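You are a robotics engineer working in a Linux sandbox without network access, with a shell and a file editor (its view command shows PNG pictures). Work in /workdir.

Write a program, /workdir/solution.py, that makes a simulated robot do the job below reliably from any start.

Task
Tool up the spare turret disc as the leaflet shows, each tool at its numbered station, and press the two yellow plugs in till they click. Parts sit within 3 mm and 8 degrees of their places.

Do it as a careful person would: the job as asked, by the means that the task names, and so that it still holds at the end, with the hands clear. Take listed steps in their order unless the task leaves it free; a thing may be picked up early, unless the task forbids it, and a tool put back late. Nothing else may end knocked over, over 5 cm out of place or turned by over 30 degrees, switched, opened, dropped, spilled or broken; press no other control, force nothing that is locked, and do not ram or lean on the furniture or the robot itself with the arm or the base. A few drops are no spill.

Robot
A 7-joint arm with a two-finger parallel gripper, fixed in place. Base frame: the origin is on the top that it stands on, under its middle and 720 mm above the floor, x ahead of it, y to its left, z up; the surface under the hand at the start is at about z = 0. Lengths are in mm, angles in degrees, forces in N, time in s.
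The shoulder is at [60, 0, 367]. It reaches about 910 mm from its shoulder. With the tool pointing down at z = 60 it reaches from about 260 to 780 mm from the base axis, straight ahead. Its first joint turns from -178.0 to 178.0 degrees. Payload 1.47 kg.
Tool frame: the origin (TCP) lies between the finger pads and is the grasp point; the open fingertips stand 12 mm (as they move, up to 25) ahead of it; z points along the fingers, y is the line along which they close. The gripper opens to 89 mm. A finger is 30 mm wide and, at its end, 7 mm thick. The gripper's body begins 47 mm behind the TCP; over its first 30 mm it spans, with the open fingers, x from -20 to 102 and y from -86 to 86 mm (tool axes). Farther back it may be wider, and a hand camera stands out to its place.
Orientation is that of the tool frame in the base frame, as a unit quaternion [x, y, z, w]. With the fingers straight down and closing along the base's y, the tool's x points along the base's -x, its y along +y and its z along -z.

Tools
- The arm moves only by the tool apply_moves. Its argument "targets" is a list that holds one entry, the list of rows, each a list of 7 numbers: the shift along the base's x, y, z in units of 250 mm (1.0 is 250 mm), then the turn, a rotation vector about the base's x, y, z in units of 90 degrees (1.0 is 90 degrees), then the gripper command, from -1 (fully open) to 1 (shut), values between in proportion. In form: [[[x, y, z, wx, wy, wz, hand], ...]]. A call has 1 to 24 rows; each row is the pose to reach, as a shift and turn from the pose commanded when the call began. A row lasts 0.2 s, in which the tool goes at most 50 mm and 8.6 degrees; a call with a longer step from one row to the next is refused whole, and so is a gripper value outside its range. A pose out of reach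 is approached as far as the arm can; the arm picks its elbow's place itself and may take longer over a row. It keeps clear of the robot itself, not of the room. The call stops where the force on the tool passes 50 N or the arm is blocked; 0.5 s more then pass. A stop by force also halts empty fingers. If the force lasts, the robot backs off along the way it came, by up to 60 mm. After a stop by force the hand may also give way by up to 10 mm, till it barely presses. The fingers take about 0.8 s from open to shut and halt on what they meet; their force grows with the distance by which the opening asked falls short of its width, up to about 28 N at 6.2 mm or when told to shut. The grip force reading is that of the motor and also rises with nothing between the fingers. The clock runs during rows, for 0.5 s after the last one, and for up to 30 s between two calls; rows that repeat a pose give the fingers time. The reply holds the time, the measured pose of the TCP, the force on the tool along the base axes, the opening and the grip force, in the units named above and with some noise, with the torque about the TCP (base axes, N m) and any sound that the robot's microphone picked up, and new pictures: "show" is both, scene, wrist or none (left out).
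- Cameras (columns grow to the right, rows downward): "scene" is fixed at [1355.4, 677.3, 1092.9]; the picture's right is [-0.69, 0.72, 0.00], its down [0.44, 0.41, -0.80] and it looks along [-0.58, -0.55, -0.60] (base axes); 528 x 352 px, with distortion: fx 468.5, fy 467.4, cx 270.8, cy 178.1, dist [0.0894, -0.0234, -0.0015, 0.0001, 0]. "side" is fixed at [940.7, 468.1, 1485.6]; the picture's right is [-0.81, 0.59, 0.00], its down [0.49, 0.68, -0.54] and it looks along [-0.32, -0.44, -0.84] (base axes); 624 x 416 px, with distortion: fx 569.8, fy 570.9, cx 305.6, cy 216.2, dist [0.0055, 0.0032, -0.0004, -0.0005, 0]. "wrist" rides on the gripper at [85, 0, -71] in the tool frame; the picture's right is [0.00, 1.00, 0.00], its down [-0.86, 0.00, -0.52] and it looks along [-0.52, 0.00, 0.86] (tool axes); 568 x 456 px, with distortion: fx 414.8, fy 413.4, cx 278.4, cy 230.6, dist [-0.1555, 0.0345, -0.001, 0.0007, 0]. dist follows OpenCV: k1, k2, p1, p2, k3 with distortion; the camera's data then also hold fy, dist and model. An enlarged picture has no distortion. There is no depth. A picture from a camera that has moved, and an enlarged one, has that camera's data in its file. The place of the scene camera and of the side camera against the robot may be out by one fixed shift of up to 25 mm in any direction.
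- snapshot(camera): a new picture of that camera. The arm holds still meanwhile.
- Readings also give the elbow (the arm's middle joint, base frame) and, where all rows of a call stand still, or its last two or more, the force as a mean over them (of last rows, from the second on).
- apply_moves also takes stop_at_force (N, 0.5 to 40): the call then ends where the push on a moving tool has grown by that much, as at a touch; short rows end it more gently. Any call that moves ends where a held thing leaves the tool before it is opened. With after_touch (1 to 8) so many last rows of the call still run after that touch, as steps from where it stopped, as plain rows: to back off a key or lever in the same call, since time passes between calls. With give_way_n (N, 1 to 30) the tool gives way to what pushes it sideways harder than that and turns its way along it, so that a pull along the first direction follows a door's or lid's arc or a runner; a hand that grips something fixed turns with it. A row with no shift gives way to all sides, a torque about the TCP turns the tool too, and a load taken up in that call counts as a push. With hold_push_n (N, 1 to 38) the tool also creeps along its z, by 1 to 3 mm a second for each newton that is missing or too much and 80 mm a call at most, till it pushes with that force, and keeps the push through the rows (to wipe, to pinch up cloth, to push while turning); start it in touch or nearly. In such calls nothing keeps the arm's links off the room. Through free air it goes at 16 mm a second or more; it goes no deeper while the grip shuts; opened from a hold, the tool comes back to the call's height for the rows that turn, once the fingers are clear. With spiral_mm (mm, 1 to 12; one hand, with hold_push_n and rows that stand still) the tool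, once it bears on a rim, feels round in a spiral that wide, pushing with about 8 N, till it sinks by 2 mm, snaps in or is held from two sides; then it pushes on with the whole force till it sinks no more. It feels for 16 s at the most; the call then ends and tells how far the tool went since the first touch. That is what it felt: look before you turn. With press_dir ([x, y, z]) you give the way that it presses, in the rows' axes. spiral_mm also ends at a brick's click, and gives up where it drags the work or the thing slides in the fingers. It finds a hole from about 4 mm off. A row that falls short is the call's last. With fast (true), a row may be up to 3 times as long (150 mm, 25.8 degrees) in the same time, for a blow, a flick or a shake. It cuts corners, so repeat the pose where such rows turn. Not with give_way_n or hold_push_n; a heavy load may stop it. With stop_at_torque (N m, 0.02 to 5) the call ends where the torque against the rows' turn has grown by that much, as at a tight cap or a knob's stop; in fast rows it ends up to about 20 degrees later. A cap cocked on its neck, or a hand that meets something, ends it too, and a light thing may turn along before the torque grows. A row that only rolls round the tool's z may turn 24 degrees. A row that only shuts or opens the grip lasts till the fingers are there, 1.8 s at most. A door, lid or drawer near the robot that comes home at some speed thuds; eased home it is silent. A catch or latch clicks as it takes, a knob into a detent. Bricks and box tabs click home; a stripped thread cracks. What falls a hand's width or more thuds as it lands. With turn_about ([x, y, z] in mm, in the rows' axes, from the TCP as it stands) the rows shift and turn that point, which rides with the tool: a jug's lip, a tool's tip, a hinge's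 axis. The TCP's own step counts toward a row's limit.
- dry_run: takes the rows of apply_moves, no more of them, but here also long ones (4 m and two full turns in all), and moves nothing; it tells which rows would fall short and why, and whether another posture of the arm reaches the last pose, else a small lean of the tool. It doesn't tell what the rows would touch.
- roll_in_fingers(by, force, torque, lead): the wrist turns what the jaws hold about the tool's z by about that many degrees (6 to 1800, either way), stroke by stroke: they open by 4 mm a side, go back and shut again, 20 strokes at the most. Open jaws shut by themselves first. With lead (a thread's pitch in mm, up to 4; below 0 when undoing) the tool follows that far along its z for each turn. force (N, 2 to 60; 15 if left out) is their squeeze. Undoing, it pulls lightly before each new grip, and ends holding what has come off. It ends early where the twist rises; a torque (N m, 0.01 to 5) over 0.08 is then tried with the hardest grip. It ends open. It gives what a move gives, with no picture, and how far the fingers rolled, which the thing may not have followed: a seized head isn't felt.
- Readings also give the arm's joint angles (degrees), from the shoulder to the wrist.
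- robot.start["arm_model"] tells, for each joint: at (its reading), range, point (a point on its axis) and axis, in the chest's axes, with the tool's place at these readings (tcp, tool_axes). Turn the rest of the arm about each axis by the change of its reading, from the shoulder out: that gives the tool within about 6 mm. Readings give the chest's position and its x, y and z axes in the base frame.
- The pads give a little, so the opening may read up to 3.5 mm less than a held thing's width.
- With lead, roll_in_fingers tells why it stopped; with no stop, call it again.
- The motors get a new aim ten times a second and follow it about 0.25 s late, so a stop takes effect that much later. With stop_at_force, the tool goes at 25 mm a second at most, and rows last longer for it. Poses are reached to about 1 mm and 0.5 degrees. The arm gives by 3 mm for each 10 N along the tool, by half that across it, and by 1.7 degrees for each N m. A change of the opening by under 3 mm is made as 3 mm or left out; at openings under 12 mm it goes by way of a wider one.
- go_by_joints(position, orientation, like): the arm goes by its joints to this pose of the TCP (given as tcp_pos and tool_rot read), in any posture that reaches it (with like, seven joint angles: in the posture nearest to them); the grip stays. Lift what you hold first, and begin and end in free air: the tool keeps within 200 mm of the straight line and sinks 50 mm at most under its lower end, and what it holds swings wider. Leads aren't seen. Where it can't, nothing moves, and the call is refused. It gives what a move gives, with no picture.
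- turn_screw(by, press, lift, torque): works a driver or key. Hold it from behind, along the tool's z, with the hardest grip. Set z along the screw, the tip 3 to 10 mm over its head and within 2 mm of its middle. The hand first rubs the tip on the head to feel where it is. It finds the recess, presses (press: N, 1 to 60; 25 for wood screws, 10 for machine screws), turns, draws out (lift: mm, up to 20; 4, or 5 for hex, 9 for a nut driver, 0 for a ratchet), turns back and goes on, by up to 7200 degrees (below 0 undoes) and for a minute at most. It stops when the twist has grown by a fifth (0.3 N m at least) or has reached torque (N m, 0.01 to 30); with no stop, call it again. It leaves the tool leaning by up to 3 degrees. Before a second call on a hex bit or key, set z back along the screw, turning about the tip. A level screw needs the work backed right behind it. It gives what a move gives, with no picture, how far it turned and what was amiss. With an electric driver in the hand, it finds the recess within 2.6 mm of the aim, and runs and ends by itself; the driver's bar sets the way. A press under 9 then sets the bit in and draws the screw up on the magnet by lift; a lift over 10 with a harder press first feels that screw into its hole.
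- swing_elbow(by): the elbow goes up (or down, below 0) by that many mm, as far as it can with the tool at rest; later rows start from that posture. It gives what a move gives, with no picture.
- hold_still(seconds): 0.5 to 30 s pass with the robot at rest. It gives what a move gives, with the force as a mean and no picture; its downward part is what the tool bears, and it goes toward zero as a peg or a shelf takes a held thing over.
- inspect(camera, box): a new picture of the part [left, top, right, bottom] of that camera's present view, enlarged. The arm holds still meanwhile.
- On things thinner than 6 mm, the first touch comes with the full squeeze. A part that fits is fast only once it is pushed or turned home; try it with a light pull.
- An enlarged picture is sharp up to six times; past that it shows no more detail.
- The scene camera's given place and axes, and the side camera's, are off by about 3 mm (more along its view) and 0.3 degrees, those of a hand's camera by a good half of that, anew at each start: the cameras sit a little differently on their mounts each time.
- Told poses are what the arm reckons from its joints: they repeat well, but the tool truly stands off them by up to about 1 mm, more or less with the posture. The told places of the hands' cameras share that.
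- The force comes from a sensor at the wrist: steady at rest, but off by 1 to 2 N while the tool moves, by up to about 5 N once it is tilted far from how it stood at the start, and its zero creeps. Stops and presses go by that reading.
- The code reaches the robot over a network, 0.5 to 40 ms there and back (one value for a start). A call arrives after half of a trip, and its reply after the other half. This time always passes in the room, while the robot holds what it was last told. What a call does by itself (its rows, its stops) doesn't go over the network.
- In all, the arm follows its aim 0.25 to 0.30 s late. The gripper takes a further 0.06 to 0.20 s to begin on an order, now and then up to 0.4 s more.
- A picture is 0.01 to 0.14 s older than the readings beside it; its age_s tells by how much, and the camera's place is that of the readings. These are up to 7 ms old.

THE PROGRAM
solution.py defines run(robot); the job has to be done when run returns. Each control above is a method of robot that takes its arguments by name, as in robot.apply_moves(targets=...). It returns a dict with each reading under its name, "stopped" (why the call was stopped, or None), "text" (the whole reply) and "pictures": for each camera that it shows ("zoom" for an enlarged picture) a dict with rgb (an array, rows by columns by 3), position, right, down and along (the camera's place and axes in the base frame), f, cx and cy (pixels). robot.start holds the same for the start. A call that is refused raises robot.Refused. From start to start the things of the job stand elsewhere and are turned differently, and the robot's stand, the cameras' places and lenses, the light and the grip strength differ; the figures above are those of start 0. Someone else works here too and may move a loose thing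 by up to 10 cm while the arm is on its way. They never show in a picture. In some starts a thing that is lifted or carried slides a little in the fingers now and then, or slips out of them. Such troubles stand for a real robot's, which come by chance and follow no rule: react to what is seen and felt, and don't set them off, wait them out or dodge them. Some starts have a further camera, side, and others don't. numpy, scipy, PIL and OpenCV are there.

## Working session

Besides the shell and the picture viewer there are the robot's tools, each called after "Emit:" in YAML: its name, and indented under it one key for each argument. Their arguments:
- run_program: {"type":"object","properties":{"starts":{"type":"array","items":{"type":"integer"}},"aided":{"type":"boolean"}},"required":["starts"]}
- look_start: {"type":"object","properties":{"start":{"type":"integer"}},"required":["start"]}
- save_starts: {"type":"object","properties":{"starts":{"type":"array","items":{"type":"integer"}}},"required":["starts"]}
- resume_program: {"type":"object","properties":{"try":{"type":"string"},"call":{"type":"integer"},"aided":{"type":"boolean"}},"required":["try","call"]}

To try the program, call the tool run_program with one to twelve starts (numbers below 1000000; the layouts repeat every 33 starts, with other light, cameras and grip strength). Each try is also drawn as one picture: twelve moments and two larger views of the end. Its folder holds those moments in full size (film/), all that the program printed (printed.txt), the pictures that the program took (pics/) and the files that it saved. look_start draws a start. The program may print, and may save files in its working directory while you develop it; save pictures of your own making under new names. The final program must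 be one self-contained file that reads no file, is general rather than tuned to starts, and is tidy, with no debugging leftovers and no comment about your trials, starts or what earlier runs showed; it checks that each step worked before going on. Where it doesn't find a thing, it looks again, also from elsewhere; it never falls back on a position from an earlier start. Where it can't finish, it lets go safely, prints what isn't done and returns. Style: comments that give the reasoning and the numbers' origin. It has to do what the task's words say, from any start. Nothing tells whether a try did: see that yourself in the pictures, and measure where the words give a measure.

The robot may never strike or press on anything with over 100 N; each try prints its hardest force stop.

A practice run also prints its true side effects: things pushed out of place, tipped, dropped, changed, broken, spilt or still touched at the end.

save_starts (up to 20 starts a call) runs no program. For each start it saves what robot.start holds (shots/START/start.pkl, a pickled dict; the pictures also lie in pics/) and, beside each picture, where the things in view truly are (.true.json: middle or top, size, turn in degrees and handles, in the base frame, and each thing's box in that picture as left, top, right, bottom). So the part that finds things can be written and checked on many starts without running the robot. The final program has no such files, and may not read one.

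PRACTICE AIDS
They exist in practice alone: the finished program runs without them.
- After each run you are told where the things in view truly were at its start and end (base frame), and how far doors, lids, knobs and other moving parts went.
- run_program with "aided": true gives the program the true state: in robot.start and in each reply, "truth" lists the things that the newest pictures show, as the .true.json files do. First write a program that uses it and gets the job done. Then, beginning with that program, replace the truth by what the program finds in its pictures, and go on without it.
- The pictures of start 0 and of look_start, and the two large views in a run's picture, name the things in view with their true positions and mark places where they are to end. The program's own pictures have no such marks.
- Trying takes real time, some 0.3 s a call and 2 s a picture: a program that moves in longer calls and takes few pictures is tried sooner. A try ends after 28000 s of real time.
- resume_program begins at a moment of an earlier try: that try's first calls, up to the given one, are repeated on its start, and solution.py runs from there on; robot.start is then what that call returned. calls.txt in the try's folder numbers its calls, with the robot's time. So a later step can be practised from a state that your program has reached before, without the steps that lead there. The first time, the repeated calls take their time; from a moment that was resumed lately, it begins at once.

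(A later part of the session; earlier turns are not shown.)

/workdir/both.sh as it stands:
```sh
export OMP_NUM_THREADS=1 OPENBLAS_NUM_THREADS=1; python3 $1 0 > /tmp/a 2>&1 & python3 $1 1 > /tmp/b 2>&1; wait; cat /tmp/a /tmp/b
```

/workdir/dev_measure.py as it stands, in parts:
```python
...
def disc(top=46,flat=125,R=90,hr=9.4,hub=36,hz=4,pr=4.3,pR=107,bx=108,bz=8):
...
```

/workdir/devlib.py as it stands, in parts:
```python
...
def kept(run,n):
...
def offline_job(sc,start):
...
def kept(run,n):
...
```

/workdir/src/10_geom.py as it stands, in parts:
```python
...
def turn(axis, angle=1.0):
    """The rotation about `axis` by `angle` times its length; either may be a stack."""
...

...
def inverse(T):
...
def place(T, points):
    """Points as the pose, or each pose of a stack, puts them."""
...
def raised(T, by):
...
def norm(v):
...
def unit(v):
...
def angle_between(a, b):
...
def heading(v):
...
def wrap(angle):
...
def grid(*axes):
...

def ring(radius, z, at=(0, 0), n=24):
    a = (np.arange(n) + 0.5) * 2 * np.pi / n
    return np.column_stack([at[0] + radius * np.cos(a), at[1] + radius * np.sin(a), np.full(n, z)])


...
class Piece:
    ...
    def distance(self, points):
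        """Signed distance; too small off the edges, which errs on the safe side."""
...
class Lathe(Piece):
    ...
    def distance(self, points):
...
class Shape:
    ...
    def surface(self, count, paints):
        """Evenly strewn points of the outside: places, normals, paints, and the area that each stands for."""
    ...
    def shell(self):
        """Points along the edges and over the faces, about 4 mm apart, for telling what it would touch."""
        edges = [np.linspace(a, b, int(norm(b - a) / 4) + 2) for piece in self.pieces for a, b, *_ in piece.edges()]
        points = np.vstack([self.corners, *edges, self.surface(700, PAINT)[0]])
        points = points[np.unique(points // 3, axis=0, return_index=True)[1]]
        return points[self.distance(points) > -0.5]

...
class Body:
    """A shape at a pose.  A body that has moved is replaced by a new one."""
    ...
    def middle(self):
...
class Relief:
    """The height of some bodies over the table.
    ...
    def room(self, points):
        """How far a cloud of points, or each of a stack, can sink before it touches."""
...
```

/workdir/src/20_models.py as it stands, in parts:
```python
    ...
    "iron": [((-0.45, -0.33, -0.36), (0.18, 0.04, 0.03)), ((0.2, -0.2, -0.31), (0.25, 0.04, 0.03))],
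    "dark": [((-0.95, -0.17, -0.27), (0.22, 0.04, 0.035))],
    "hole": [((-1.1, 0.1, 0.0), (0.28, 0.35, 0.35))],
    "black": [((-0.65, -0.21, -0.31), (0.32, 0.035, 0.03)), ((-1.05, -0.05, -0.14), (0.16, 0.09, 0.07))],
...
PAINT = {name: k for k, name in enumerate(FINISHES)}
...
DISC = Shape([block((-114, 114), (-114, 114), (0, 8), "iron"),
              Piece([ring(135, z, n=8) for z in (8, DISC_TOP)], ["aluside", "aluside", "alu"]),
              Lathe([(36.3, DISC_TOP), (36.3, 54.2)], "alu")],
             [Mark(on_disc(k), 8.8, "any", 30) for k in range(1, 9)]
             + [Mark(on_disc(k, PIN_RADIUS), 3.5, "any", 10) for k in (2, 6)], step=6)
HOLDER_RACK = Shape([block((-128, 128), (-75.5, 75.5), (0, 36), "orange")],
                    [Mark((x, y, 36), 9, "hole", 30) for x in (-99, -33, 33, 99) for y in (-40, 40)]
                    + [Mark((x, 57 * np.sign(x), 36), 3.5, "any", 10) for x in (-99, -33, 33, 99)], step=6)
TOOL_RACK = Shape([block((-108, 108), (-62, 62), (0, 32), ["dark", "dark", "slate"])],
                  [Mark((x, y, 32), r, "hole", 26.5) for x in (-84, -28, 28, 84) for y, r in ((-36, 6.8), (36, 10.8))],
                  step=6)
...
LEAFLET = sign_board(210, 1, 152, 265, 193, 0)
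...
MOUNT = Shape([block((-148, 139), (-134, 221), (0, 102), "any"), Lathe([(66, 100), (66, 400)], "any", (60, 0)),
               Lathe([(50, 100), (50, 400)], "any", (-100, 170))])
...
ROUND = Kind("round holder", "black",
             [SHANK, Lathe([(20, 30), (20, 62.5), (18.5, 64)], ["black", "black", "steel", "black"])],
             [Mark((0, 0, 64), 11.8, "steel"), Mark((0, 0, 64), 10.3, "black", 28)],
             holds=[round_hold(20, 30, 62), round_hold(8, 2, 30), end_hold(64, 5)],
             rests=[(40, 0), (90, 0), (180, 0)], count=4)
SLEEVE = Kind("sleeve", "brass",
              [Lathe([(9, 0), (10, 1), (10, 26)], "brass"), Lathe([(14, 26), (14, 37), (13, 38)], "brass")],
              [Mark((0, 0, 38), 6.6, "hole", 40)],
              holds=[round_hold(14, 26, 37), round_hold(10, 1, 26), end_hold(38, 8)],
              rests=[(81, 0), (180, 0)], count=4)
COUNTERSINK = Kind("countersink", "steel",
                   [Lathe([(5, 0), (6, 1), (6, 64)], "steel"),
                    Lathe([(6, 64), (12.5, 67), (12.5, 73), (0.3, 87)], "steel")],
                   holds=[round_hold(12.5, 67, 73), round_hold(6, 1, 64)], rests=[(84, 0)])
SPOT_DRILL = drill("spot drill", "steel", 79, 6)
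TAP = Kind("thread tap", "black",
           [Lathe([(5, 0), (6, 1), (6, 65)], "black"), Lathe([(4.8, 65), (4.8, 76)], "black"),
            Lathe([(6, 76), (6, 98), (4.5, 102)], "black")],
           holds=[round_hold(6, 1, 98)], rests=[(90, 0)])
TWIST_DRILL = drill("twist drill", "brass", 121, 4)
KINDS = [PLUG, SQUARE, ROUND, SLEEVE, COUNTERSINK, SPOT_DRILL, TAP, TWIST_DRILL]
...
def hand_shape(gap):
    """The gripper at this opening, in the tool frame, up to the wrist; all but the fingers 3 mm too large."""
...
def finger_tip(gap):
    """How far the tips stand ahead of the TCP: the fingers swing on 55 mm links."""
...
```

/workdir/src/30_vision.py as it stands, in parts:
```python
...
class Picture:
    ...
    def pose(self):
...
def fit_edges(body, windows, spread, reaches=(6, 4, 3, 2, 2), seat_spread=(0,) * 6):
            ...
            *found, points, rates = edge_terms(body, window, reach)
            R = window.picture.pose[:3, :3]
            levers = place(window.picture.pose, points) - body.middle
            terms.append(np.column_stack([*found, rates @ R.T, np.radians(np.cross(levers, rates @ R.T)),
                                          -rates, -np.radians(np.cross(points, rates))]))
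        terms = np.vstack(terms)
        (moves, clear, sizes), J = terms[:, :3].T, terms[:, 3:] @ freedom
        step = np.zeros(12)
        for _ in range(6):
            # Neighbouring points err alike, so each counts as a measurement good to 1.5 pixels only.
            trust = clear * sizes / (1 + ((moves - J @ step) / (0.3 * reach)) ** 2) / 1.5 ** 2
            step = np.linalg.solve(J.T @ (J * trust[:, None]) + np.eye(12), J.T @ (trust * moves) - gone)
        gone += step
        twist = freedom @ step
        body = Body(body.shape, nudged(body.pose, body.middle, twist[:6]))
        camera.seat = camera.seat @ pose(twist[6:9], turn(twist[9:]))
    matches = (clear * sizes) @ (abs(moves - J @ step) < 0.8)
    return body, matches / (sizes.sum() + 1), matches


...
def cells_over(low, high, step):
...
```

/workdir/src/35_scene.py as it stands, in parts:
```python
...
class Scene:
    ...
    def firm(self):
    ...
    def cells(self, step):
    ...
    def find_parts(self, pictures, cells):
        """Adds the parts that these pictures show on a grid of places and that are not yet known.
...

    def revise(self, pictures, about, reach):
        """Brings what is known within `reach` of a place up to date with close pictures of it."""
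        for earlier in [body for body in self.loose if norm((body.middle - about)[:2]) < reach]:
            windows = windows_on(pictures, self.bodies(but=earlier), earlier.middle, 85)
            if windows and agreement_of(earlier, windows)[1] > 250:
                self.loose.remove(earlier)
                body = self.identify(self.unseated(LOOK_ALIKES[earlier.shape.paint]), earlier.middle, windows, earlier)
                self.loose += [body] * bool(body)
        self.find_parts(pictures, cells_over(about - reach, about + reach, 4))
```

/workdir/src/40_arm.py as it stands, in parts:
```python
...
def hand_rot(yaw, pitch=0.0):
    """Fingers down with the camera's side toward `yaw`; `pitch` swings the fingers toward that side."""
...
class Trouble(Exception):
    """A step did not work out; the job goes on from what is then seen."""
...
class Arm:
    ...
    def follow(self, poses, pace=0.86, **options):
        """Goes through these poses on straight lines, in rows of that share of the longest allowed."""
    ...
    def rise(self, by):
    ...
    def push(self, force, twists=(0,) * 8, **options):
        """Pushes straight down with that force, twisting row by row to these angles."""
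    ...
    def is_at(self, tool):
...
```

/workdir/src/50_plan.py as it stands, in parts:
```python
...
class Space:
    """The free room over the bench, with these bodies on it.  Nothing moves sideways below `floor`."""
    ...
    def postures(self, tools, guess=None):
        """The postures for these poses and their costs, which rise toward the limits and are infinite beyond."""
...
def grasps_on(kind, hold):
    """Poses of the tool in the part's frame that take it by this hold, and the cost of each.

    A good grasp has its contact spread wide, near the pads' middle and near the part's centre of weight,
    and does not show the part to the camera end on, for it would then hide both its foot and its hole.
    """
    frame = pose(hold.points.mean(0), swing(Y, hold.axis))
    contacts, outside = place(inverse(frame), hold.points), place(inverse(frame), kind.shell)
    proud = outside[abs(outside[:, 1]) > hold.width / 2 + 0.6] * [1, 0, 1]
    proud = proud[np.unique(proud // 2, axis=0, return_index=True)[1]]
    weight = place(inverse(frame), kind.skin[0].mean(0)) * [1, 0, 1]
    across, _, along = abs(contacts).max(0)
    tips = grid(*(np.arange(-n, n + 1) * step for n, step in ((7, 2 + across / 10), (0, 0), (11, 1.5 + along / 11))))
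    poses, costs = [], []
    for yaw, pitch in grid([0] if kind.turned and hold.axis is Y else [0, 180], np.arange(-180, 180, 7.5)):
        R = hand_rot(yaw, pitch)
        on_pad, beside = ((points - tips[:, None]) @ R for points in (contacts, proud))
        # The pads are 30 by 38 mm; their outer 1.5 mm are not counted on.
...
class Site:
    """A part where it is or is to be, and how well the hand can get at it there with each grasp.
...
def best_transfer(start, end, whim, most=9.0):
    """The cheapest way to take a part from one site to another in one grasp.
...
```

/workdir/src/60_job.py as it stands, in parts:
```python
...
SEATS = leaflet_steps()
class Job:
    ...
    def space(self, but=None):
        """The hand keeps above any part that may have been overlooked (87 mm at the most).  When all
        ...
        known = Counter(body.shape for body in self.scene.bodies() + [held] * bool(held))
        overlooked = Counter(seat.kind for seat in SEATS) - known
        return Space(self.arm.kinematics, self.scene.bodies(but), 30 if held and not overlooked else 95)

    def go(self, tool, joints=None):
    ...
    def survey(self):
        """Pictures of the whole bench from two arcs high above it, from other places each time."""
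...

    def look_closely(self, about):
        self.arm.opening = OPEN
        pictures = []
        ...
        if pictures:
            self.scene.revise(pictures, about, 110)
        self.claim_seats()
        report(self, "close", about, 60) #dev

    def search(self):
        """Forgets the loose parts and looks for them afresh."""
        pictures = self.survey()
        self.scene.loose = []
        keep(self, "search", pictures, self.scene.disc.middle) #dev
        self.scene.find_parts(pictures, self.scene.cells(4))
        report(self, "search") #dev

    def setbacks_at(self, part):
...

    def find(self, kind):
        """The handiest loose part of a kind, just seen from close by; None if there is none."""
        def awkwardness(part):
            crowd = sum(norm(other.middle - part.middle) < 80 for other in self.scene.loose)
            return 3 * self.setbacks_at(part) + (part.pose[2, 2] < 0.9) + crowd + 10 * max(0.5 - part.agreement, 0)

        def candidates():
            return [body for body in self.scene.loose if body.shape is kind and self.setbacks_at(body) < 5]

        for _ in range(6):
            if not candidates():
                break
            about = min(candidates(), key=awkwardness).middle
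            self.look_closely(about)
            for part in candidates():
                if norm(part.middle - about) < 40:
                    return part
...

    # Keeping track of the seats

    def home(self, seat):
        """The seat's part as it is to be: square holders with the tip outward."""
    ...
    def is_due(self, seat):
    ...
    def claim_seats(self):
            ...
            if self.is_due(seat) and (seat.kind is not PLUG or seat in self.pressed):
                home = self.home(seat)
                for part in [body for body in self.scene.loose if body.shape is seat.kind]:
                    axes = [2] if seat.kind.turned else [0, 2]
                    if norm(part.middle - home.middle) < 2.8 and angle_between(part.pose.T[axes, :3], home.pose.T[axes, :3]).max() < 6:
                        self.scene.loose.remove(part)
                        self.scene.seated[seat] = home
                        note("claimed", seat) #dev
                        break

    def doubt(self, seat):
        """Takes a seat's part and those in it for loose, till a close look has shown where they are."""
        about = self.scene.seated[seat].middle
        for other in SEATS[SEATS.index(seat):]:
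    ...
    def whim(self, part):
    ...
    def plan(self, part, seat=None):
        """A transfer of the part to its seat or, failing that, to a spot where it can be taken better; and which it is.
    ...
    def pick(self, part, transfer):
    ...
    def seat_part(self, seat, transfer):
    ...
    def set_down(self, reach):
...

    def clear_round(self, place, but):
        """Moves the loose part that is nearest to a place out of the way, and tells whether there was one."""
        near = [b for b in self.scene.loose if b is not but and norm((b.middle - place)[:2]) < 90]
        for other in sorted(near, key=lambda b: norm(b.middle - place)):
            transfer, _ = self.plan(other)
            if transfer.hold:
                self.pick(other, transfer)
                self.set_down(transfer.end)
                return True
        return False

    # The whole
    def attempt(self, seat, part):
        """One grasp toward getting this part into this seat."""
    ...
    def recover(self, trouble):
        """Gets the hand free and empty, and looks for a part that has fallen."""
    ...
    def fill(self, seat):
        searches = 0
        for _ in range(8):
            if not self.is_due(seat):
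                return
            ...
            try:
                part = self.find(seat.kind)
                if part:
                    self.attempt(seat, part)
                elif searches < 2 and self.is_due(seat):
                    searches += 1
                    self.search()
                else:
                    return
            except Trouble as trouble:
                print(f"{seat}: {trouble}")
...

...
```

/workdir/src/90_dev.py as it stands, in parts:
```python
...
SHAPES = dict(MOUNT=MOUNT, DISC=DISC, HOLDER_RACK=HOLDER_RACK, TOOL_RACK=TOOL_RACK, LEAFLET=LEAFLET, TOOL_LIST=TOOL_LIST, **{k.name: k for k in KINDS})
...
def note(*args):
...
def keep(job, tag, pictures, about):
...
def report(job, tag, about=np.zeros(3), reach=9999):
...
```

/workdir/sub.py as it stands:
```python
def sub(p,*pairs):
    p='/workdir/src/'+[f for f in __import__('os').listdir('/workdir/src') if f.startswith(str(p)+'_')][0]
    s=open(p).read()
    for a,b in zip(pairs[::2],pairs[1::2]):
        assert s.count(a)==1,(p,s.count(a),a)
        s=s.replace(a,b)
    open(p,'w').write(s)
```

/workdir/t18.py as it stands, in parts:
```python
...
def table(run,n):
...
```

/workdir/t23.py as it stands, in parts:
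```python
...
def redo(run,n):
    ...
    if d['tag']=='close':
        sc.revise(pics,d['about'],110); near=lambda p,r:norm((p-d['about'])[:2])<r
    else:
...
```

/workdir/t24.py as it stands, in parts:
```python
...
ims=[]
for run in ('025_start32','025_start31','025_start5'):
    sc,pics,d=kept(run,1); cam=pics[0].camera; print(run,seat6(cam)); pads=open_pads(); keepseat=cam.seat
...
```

```bash
cd /workdir && cat > t28.py <<'EOF'
from devlib import *
from scipy.spatial import cKDTree
h=hand_shape(30); print(len(h.shell),len(h.corners))
P,N,_,a=h.surface(20000,PAINT); d,_=cKDTree(h.shell).query(P)
for lo,hi in ((-30,30),(-50,-30),(-80,-50),(-155,-80),(-300,-155)):
    m=(P[:,2]>lo)&(P[:,2]<=hi); ms=(h.shell[:,2]>lo)&(h.shell[:,2]<=hi); print(lo,hi,'area',int(m.sum()*a),'pts',ms.sum(),'max gap',d[m].max().round(1),'99%',np.percentile(d[m],99).round(1))
print([len(k.shell) for k in KINDS])
EOF
python3 t28.py; cat t12.py
```

```text
1915 104
-30 30 area 11516 pts 357 max gap 12.3 99% 9.8
-50 -30 area 9962 pts 150 max gap 13.5 99% 11.6
-80 -50 area 18890 pts 336 max gap 13.9 99% 11.6
-155 -80 area 40236 pts 398 max gap 14.5 99% 11.6
-300 -155 area 48026 pts 674 max gap 15.0 99% 12.3
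[406, 794, 776, 445, 451, 329, 424, 488]
# planner completeness on random placements
from devlib import *
half=int(sys.argv[1]); rnd=np.random.default_rng(half+int(os.environ.get('SEED',0))*2); N=int(os.environ.get('N',2))
only=os.environ.get('K')
for run,st in [(('015_start13',13),('015_start14',14)),(('015_start5',5),('015_start1',1))][half]:
    sc,pics,d=kept(run,1); del pics; sc.loose=[]
    j=offline_job(sc,st)
    for K in [PLUG,SQUARE,ROUND,SLEEVE,COUNTERSINK,SPOT_DRILL,TWIST_DRILL]:
        if only and only not in K.name: continue
        for rest in K.rests:
            for n in range(N):
                seats=[s for s in SEATS if s.kind is K]; seat=seats[rnd.integers(len(seats))]
                sc.seated={}
                for s in SEATS[:SEATS.index(seat)]: sc.seated[s]=j.home(s)
                G=Relief(sc.firm(),0)
                while True:
                    at=sc.disc.pose[:3,3]+np.r_[rnd.uniform(-480,480,2),0]
                    T=pose(at,turn(Z,rnd.uniform(0,360))@rest)@pose(-K.middle); P=place(T,K.shell); T=raised(T,-P[:,2].min()); P=place(T,K.shell)
                    if G.under(P).max()<1 and sc.table.shape.distance(place(inverse(sc.table.pose),at-Z))<0 and 200<norm(at-[60,0,0])<760: break
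                part=Body(K,T); out=[]; t0=time.process_time(); near=[m for m in (3,10,20,40,80,999) if m==999 or Relief(sc.firm(),m).under(P).max()>1][0]
                for step in range(5):
                    sc.loose=[part]; tr,direct=j.plan(part,seat)
                    if not tr.hold: out.append('STUCK'); break
                    out.append('%s%d(%.1f l%d/%d)'%('' if direct else 'table T%d '%angle_between(tr.end.part.pose[:3,2],Z),tr.hold.width,tr.cost,angle_between(tr.start.tool[:3,2],-Z),angle_between(tr.end.tool[:3,2],-Z)))
                    if direct: break
                    part=tr.end.part
                else: out.append('LOOP')
                dt=time.process_time()-t0
                if len(out)>1 or 'STUCK' in out or dt>8 or tr.cost>5 or os.environ.get('ALL'):
                    print(st,K.name[:6],'st',seat.station,'T%d'%angle_between(T[:3,2],Z),'h%d'%heading(T[2,:3]),at[:2].round(),'r%d'%norm(at-[60,0,0]),'near',near,*out,'%.0fs'%dt,flush=True)
```

```bash
cd /workdir && python3 - <<'EOF'
from sub import sub
sub(10, '''        """Points along the edges and over the faces, about 4 mm apart, for telling what it would touch."""
        edges = [np.linspace(a, b, int(norm(b - a) / 4) + 2) for piece in self.pieces for a, b, *_ in piece.edges()]
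        points = np.vstack([self.corners, *edges, self.surface(700, PAINT)[0]])
        points = points[np.unique(points // 3, axis=0, return_index=True)[1]]
''', '''        """Points along the edges and over the faces, too close for a drill to pass, for telling what it would touch."""
        edges = [np.linspace(a, b, int(norm(b - a) / 4) + 2) for piece in self.pieces for a, b, *_ in piece.edges()]
        points = thinned(np.vstack([self.corners, *edges, thinned(self.surface(9000, PAINT)[0], 8)]), 3)
''', '''def ring(radius''', '''def thinned(points, cell):
    """The first of the points in each cell of a grid."""
    return points[np.unique(points // cell, axis=0, return_index=True)[1]]


def ring(radius''')
sub(50, '''    proud = outside[abs(outside[:, 1]) > hold.width / 2 + 0.6] * [1, 0, 1]
    proud = proud[np.unique(proud // 2, axis=0, return_index=True)[1]]
''', '''    proud = thinned(outside[abs(outside[:, 1]) > hold.width / 2 + 0.6] * [1, 0, 1], 2)
''')
sub(20, '''    "dark": [((-0.95, -0.17, -0.27), (0.22, 0.04, 0.035))],
''', '', '''["dark", "dark", "slate"]''', '''["any", "any", "slate"]''')
sub(35, '''    def revise(self, pictures, about, reach):
        """Brings what is known within `reach` of a place up to date with close pictures of it."""
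        for earlier in [body for body in self.loose if norm((body.middle - about)[:2]) < reach]:
''', '''    def revise(self, pictures, cells):
        """Brings what is known of a grid of places up to date with new pictures of it."""
        for earlier in [body for body in self.loose if norm(cells - body.middle[:2]).min() < 4]:
''', '''        self.find_parts(pictures, cells_over(about - reach, about + reach, 4))
''', '''        self.find_parts(pictures, cells)
''')
sub(60, '''            self.scene.revise(pictures, about, 110)
''', '''            self.scene.revise(pictures, cells_over(about - reach, about + reach, 4))
''', '''    def look_closely(self, about):
''', '''    def look_closely(self, about, reach=100):
''', '''    def search(self):
        """Forgets the loose parts and looks for them afresh."""
        pictures = self.survey()
        self.scene.loose = []
        keep(self, "search", pictures, self.scene.disc.middle) #dev
        self.scene.find_parts(pictures, self.scene.cells(4))
        report(self, "search") #dev
''', '''    def search(self, kind):
        """Looks over the whole bench afresh, and then closely at the grey things, on which steel hardly shows."""
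        scene, pictures = self.scene, self.survey()
        keep(self, "search", pictures, self.scene.disc.middle) #dev
        scene.revise(pictures, scene.cells(4))
        report(self, "search") #dev
        for fixture in scene.firm():
            if fixture.shape in (TOOL_RACK, HOLDER_RACK, DISC) and not self.candidates(kind):
                self.look_closely(fixture.middle + 30 * Z, fixture.shape.radius)
''', '''    def find(self, kind):
''', '''    def candidates(self, kind):
        return [body for body in self.scene.loose if body.shape is kind and self.setbacks_at(body) < 5]

    def find(self, kind):
''', '''        def candidates():
            return [body for body in self.scene.loose if body.shape is kind and self.setbacks_at(body) < 5]

        for _ in range(6):
            if not candidates():
                break
            about = min(candidates(), key=awkwardness).middle
            self.look_closely(about)
            for part in candidates():
''', '''        for _ in range(6):
            if not self.candidates(kind):
                break
            about = min(self.candidates(kind), key=awkwardness).middle
            self.look_closely(about)
            for part in self.candidates(kind):
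''', '''                    self.search()
''', '''                    self.search(seat.kind)
''', '''        overlooked = Counter(seat.kind for seat in SEATS) - known
''', '''        overlooked = any(known[kind] < kind.count for kind in KINDS)
''')
EOF
sed -i "s/sc.revise(pics,d\['about'\],110)/sc.revise(pics,cells_over(d['about']-100,d['about']+100,4))/" t23.py t5.py; python3 t28.py
```

```text
3290 104
-30 30 area 11516 pts 447 max gap 7.5 99% 6.5
-50 -30 area 9962 pts 250 max gap 7.0 99% 6.2
-80 -50 area 18890 pts 497 max gap 9.2 99% 6.9
-155 -80 area 40236 pts 806 max gap 10.0 99% 6.8
-300 -155 area 48026 pts 1290 max gap 9.2 99% 6.4
[288, 468, 519, 288, 374, 278, 364, 407]
```

```bash
cd /workdir && cat >> src/50_plan.py <<'EOF'


def best_shove(space, part, table, whim):
    """How the shut fingers can push a part to where it lies freer: their first pose, its posture and their shift.

    None if there is no such way.
    """
    points, heart = place(part.pose, part.shape.shell), place(part.pose, part.shape.heart)
    ways, lengths = grid(heading(part.pose[:3, 2]) + np.arange(0, 360, 15), (35, 60, 95, 140)).T
    alongs = turn(Z, ways) @ X
    shifts = alongs * lengths[:, None]
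    crowding = sum(space.relief(margin).room(points + shifts[:, None]) < -3 for margin in (3, 7, 14, 25))
    costs = crowding + lengths / 100 + whim(len(ways)) + norm(heart + shifts - space.kinematics.shoulder) / 300
    hand, itself = hand_shape(0).shell, Relief([part], 2)
    for k in np.argsort(costs):
        path = np.linspace(0, 1, 18)[:, None, None] * (shifts[k] + 8 * alongs[k])
        on_table = table.shape.distance(place(inverse(table.pose), (heart + 1.5 * shifts[k]) * [1, 1, 0] - Z)) < 0
        if crowding[k] > 2 or not on_table or space.relief(-4).room(points + path).min() < -4:
            continue
        # The fingers are 30 mm thick either way.  They start 8 mm behind it and pass 3 mm over what it lies on.
        behind = heart + (((points - heart) @ alongs[k]).min() - 23) * alongs[k]
        behind[2] = max(points[:, 2].min(), 0) + 3 + finger_tip(0)
        for aside in (0, 6, -6, 12, -12):
            tools = pose(behind + aside * np.cross(Z, alongs[k]), hand_rot(ways[k] + np.arange(0, 360, 90)))
            joints, cost = space.postures(tools)
            cost += space.postures(pose(shifts[k]) @ tools, joints)[1] + space.postures(raised(tools, 80), joints)[1]
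            for j in np.argsort(cost)[:np.isfinite(cost).sum()]:
                cloud = place(tools[j], hand)
                if itself.room(cloud) > 0 and space.relief(1).room(cloud + path).min() > 0:
                    return tools[j], joints[j], path[-1, 0]
    return None
EOF
python3 - <<'EOF'
from sub import sub
sub(60, '''    def clear_round(self, place, but):
        """Moves the loose part that is nearest to a place out of the way, and tells whether there was one."""
        near = [b for b in self.scene.loose if b is not but and norm((b.middle - place)[:2]) < 90]
        for other in sorted(near, key=lambda b: norm(b.middle - place)):
            transfer, _ = self.plan(other)
            if transfer.hold:
                self.pick(other, transfer)
                self.set_down(transfer.end)
                return True
        return False
''', '''    def move_away(self, part):
        """Sets a loose part down on a free spot, and tells whether the hand could get at it."""
        transfer, _ = self.plan(part)
        if transfer.hold:
            self.pick(part, transfer)
            self.set_down(transfer.end)
        return bool(transfer.hold)

    def shove(self, part):
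        """Pushes a part away from what hems it in, and tells whether there was a way to."""
        arm, way = self.arm, best_shove(self.space(but=part), part, self.scene.table, self.whim(part))
        note("shove", way and way[2]) #dev
        if way:
            tool, joints, shift = way
            arm.opening = 0
            self.go(raised(tool, 80), joints)
            arm.follow(tool, stop_at_force=6)
            if arm.is_at(tool):
                arm.follow(pose(shift) @ tool, stop_at_force=8)  # the heaviest part weighs 5 N
            pushed = (arm.tool - tool)[:3, 3] * [1, 1, 0]
            arm.follow(pose(-0.05 * pushed) @ arm.tool)
            arm.rise(80)
            self.setbacks.append(part.middle)
            self.look_closely(part.middle + 0.7 * pushed)
        return bool(way)

    def neighbours(self, spot, reach, but):
        """The loose parts within reach of a place in plan, the nearest first."""
        gaps = {part: norm((place(part.pose, part.shape.shell) - spot)[:, :2]).min() for part in self.scene.loose}
        return [part for part in sorted(gaps, key=gaps.get) if gaps[part] < reach and part is not but]

    def make_way(self, part):
        """Frees a part that the hand can't get at: from other parts if they are the trouble, else by a push."""
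        alone = Site(Space(self.arm.kinematics, self.scene.firm(), 0), part)
        others = self.neighbours(part.middle, 70, part) if best_transfer(alone, alone, self.whim(part)).hold else []
        if not (any(map(self.move_away, others)) or self.shove(part)):
            raise Trouble(f"the hand can't get at the {part.shape.name}")
''', '''        home = self.home(seat)
        others = Relief([body for body in self.scene.loose if body is not part], 2)
        if others.room(place(home.pose, seat.kind.shell)) < 0:
            self.look_closely(home.middle)
            self.clear_round(home.middle, None)
            return
        transfer, direct = self.plan(part, seat)
        if not transfer.hold:
            if not self.clear_round(part.middle, part):
                raise Trouble(f"the hand can't get at the {seat.kind.name}")
            return
''', '''        home = self.home(seat).middle
        if self.neighbours(home, 40, part) and self.setbacks_at(part) < 2:
            self.look_closely(home)
            strays = [stray for stray in self.neighbours(home, 40, part) if stray.shape is not seat.kind]
            if strays and not self.move_away(strays[0]):
                self.make_way(strays[0])
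            return
        transfer, direct = self.plan(part, seat)
        if not transfer.hold:
            self.make_way(part)
            return
''', '''            return 3 * self.setbacks_at(part) + (part.pose[2, 2] < 0.9) + crowd + 10 * max(0.5 - part.agreement, 0)
''', '''            # One that has fallen on the disc comes first, for it would soon be fenced in there.
            on_disc = norm((part.middle - self.scene.disc.middle)[:2]) < 135
            doubt = 10 * max(0.5 - part.agreement, 0)
            return 3 * self.setbacks_at(part) + (part.pose[2, 2] < 0.9) + crowd + doubt - 6 * on_disc
''', '''        for _ in range(8):
            if not self.is_due(seat):''', '''        for _ in range(12):
            if not self.is_due(seat):''')
EOF
sed -n '/def attempt/,/def recover/p' src/60_job.py
```

```text
    def attempt(self, seat, part):
        """One grasp toward getting this part into this seat."""
        home = self.home(seat).middle
        if self.neighbours(home, 40, part) and self.setbacks_at(part) < 2:
            self.look_closely(home)
            strays = [stray for stray in self.neighbours(home, 40, part) if stray.shape is not seat.kind]
            if strays and not self.move_away(strays[0]):
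                self.make_way(strays[0])
            return
        transfer, direct = self.plan(part, seat)
        if not transfer.hold:
            self.make_way(part)
            return
        self.pick(part, transfer)
        if direct:
            self.seat_part(seat, transfer)
        else:
            self.set_down(transfer.end)

    def recover(self, trouble):
```

```bash
cd /workdir && python3 - <<'EOF'
import re
from sub import sub
s=open('src/60_job.py').read()
a=s.index('    def attempt(self, seat, part):'); b=s.index('    def recover(self, trouble):')
s=s[:a]+'''    def attempt(self, seat, part):
        """One grasp toward getting this part into this seat or, if it is of another kind, out of the way."""
        transfer, direct = self.plan(part, seat if part.shape is seat.kind else None)
        others = Relief([other for other in self.scene.loose if other is not part], 2)
        if not transfer.hold:
            self.make_way(part)
        elif not direct:
            self.pick(part, transfer)
            self.set_down(transfer.end)
        elif others.room(place(self.home(seat).pose, seat.kind.shell)) > 0:
            self.pick(part, transfer)
            self.seat_part(seat, transfer)
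        else:
            raise Trouble("another part lies in the way")

'''+s[b:]
a=s.index('    def candidates(self, kind):'); b=s.index('    # Keeping track of the seats')
s=s[:a]+'''    def is_on_disc(self, part):
        return norm((part.middle - self.scene.disc.middle)[:2]) < 125

    def candidates(self, kind):
        """The loose parts of a kind, and any that has fallen on the disc, where it would soon be fenced in."""
        return [part for part in self.scene.loose
                if (part.shape is kind or self.is_on_disc(part)) and self.setbacks_at(part) < 5]

    def find(self, kind):
        """The candidate to take next, just seen from close by; None if there is none."""
        def awkwardness(part):
            crowd = sum(norm(other.middle - part.middle) < 80 for other in self.scene.loose)
            doubt = 10 * max(0.5 - part.agreement, 0)
            return 3 * self.setbacks_at(part) + (part.pose[2, 2] < 0.9) + crowd + doubt - 7 * self.is_on_disc(part)

        for _ in range(6):
            if not self.candidates(kind):
                break
            about = min(self.candidates(kind), key=awkwardness).middle
            self.look_closely(about)
            near = [part for part in self.candidates(kind) if norm(part.middle - about) < 40]
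            if near:
                return min(near, key=awkwardness)
        return None

'''+s[b:]
a=s.index('    def neighbours(self'); b=s.index('    def make_way(self')
s=s[:a]+s[b:]
s=s.replace('''        others = self.neighbours(part.middle, 70, part) if best_transfer(alone, alone, self.whim(part)).hold else []
        if not (any(map(self.move_away, others)) or self.shove(part)):
''','''        others = [other for other in self.scene.loose if other is not part and norm(other.middle - part.middle) < 100]
        others.sort(key=lambda other: norm(other.middle - part.middle))
        hemmed_in = best_transfer(alone, alone, self.whim(part)).hold
        if not (hemmed_in and any(map(self.move_away, others)) or self.shove(part)):
''')
open('src/60_job.py','w').write(s)
sub(60, '''                part = self.find(seat.kind)
                if part:
                    self.attempt(seat, part)
                elif searches < 2 and self.is_due(seat):
                    searches += 1
                    self.search(seat.kind)
                else:
                    return
''', '''                part = self.find(seat.kind)
                if not self.is_due(seat) or not part and searches == 2:
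                    return
                if part:
                    self.attempt(seat, part)
                else:
                    searches += 1
                    self.search(seat.kind)
''')
EOF
cat > t29.py <<'EOF'
# shove planning on parts lying along walls / on the disc
from devlib import *
half=int(sys.argv[1]); rnd=np.random.default_rng(half+10*int(os.environ.get('SEED',0)))
run,st=(('025_start31',31),('025_start5',5))[half]
sc,pics,d=kept(run,1); del pics; sc.loose=[]; j=offline_job(sc,st)
for n in range(int(os.environ.get('N',10))):
    K=[SPOT_DRILL,TAP,TWIST_DRILL,COUNTERSINK,ROUND,SLEEVE][rnd.integers(6)]
    seats=[s for s in SEATS if s.kind is K]; seat=seats[rnd.integers(len(seats))]; sc.seated={}
    for s in SEATS[:SEATS.index(seat)]: sc.seated[s]=j.home(s)
    F=[f for f in sc.firm() if f.shape in (DISC,TOOL_RACK,HOLDER_RACK,LEAFLET,MOUNT)]; f=F[rnd.integers(len(F))]
    G=Relief(sc.firm(),0); rest=[r for r in K.rests if abs(r[2,2])<.3][0]
    for tries in range(500):   # roll it toward the fixture till it touches
        a=heading(f.pose[:3,0])+rnd.choice([0,90,180,270])+rnd.normal()*2; u=turn(Z,a)@X; v=np.cross(Z,u)
        R=turn(Z,a+rnd.choice([90,-90])-heading(rest[:,2]))@rest; T0=pose(f.middle*[1,1,0]+v*rnd.uniform(-90,90),R)@pose(-K.middle); T0=raised(T0,-place(T0,K.shell)[:,2].min())
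        for r in range(60,300):
            T=pose(u*r)@T0
            if G.room(place(T,K.shell))>-.5: break
        else: continue
        if sc.table.shape.distance(place(inverse(sc.table.pose),place(T,K.middle)*[1,1,0]-Z))<0 and norm(place(T,K.middle)-[60,0,0])<730: break
    part=Body(K,T); out=[]; t0=time.process_time(); at=part.middle
    for step in range(6):
        sc.loose=[part]; tr,direct=j.plan(part,seat)
        if not tr.hold:
            w=best_shove(j.space(but=part),part,sc.table,j.whim(part))
            if not w: out.append('STUCK'); break
            out.append('shove%d/%d'%(norm(w[2]),wrap(heading(w[2])-heading(part.pose[:3,2])))); part=Body(K,pose(w[2]-8*unit(w[2]))@part.pose); continue
        out.append('%s%d(%.1f)'%('' if direct else 'table T%d '%angle_between(tr.end.part.pose[:3,2],Z),tr.hold.width,tr.cost))
        if direct: break
        part=tr.end.part
    else: out.append('LOOP')
    print(st,K.name[:6],[k for k,v in SHAPES.items() if v is f.shape][0],at[:2].round(),'r%d'%norm(at-[60,0,0]),*out,'%.0fs'%(time.process_time()-t0),flush=True)
EOF
time N=14 bash both.sh t29.py
```

```text
31 sleeve TOOL_RACK [  78. -174.] r174 table T81 38(2.3) 28(3.7) 3s
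31 spot d LEAFLET [ 353. -519.] r596 table T89 12(1.4) 12(4.7) 1s
31 round  DISC [ 335. -424.] r505 table T89 64(0.7) 40(2.5) 2s
31 spot d DISC [ 412. -149.] r382 shove148/0 12(6.8) 4s
31 twist  MOUNT [146.  66.] r109 STUCK 2s
31 thread LEAFLET [ 533. -537.] r715 STUCK 3s
31 round  DISC [ 432. -136.] r395 table T89 64(0.8) 40(2.5) 2s
31 counte TOOL_RACK [ 162. -175.] r203 STUCK 2s
31 sleeve TOOL_RACK [ 161. -173.] r200 table T81 38(1.9) 28(3.7) 3s
31 round  HOLDER_RACK [ 615. -345.] r654 table T89 64(1.2) 40(2.5) 2s
31 counte HOLDER_RACK [ 733. -162.] r692 STUCK 3s
31 round  MOUNT [-168.   11.] r229 STUCK 3s
31 sleeve LEAFLET [ 481. -526.] r674 table T81 38(1.7) 28(3.7) 3s
31 sleeve TOOL_RACK [ 146. -327.] r338 table T81 38(1.8) 28(3.7) 3s
5 twist  TOOL_RACK [307. -76.] r258 STUCK 3s
5 thread HOLDER_RACK [636. 236.] r622 STUCK 4s
5 counte TOOL_RACK [282.   6.] r222 STUCK 1s
5 round  TOOL_RACK [ 210. -190.] r242 table T89 64(1.5) 40(2.4) 2s
5 twist  HOLDER_RACK [501. 336.] r554 STUCK 3s
5 thread MOUNT [ -58. -143.] r185 STUCK 3s
5 counte LEAFLET [ 630. -193.] r602 STUCK 2s
5 counte HOLDER_RACK [653. 246.] r642 STUCK 3s
5 sleeve TOOL_RACK [294. -99.] r254 table T81 38(1.9) 28(3.7) 3s
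5 spot d LEAFLET [662. -10.] r602 STUCK 3s
5 round  DISC [567. 109.] r518 40(3.2) 0s
5 thread DISC [473. -39.] r414 STUCK 3s
5 sleeve HOLDER_RACK [551. 144.] r511 STUCK 2s
5 sleeve MOUNT [-162.   23.] r223 table T81 38(2.4) 28(3.7) 3s
real	0m36.249s
user	1m10.927s
sys	0m0.586s
```

```bash
cd /workdir && wc -l src/* && cat build.sh
```

```text
   339 src/10_geom.py
   180 src/20_models.py
   333 src/30_vision.py
   249 src/35_scene.py
   190 src/40_arm.py
   237 src/50_plan.py
   522 src/60_job.py
    79 src/90_dev.py
    21 src/collect1.py
    47 src/explore_lib.py
  2197 total
#!/bin/bash
# build.sh dev | final
cd /workdir
if [ "$1" = final ]; then cat src/[0-8][05]_*.py | grep -v '#dev$' > solution.py
else cat src/[0-9][05]_*.py > solution.py; fi
python3 -c "compile(open('solution.py').read(),'solution.py','exec')" && wc -l solution.py
```

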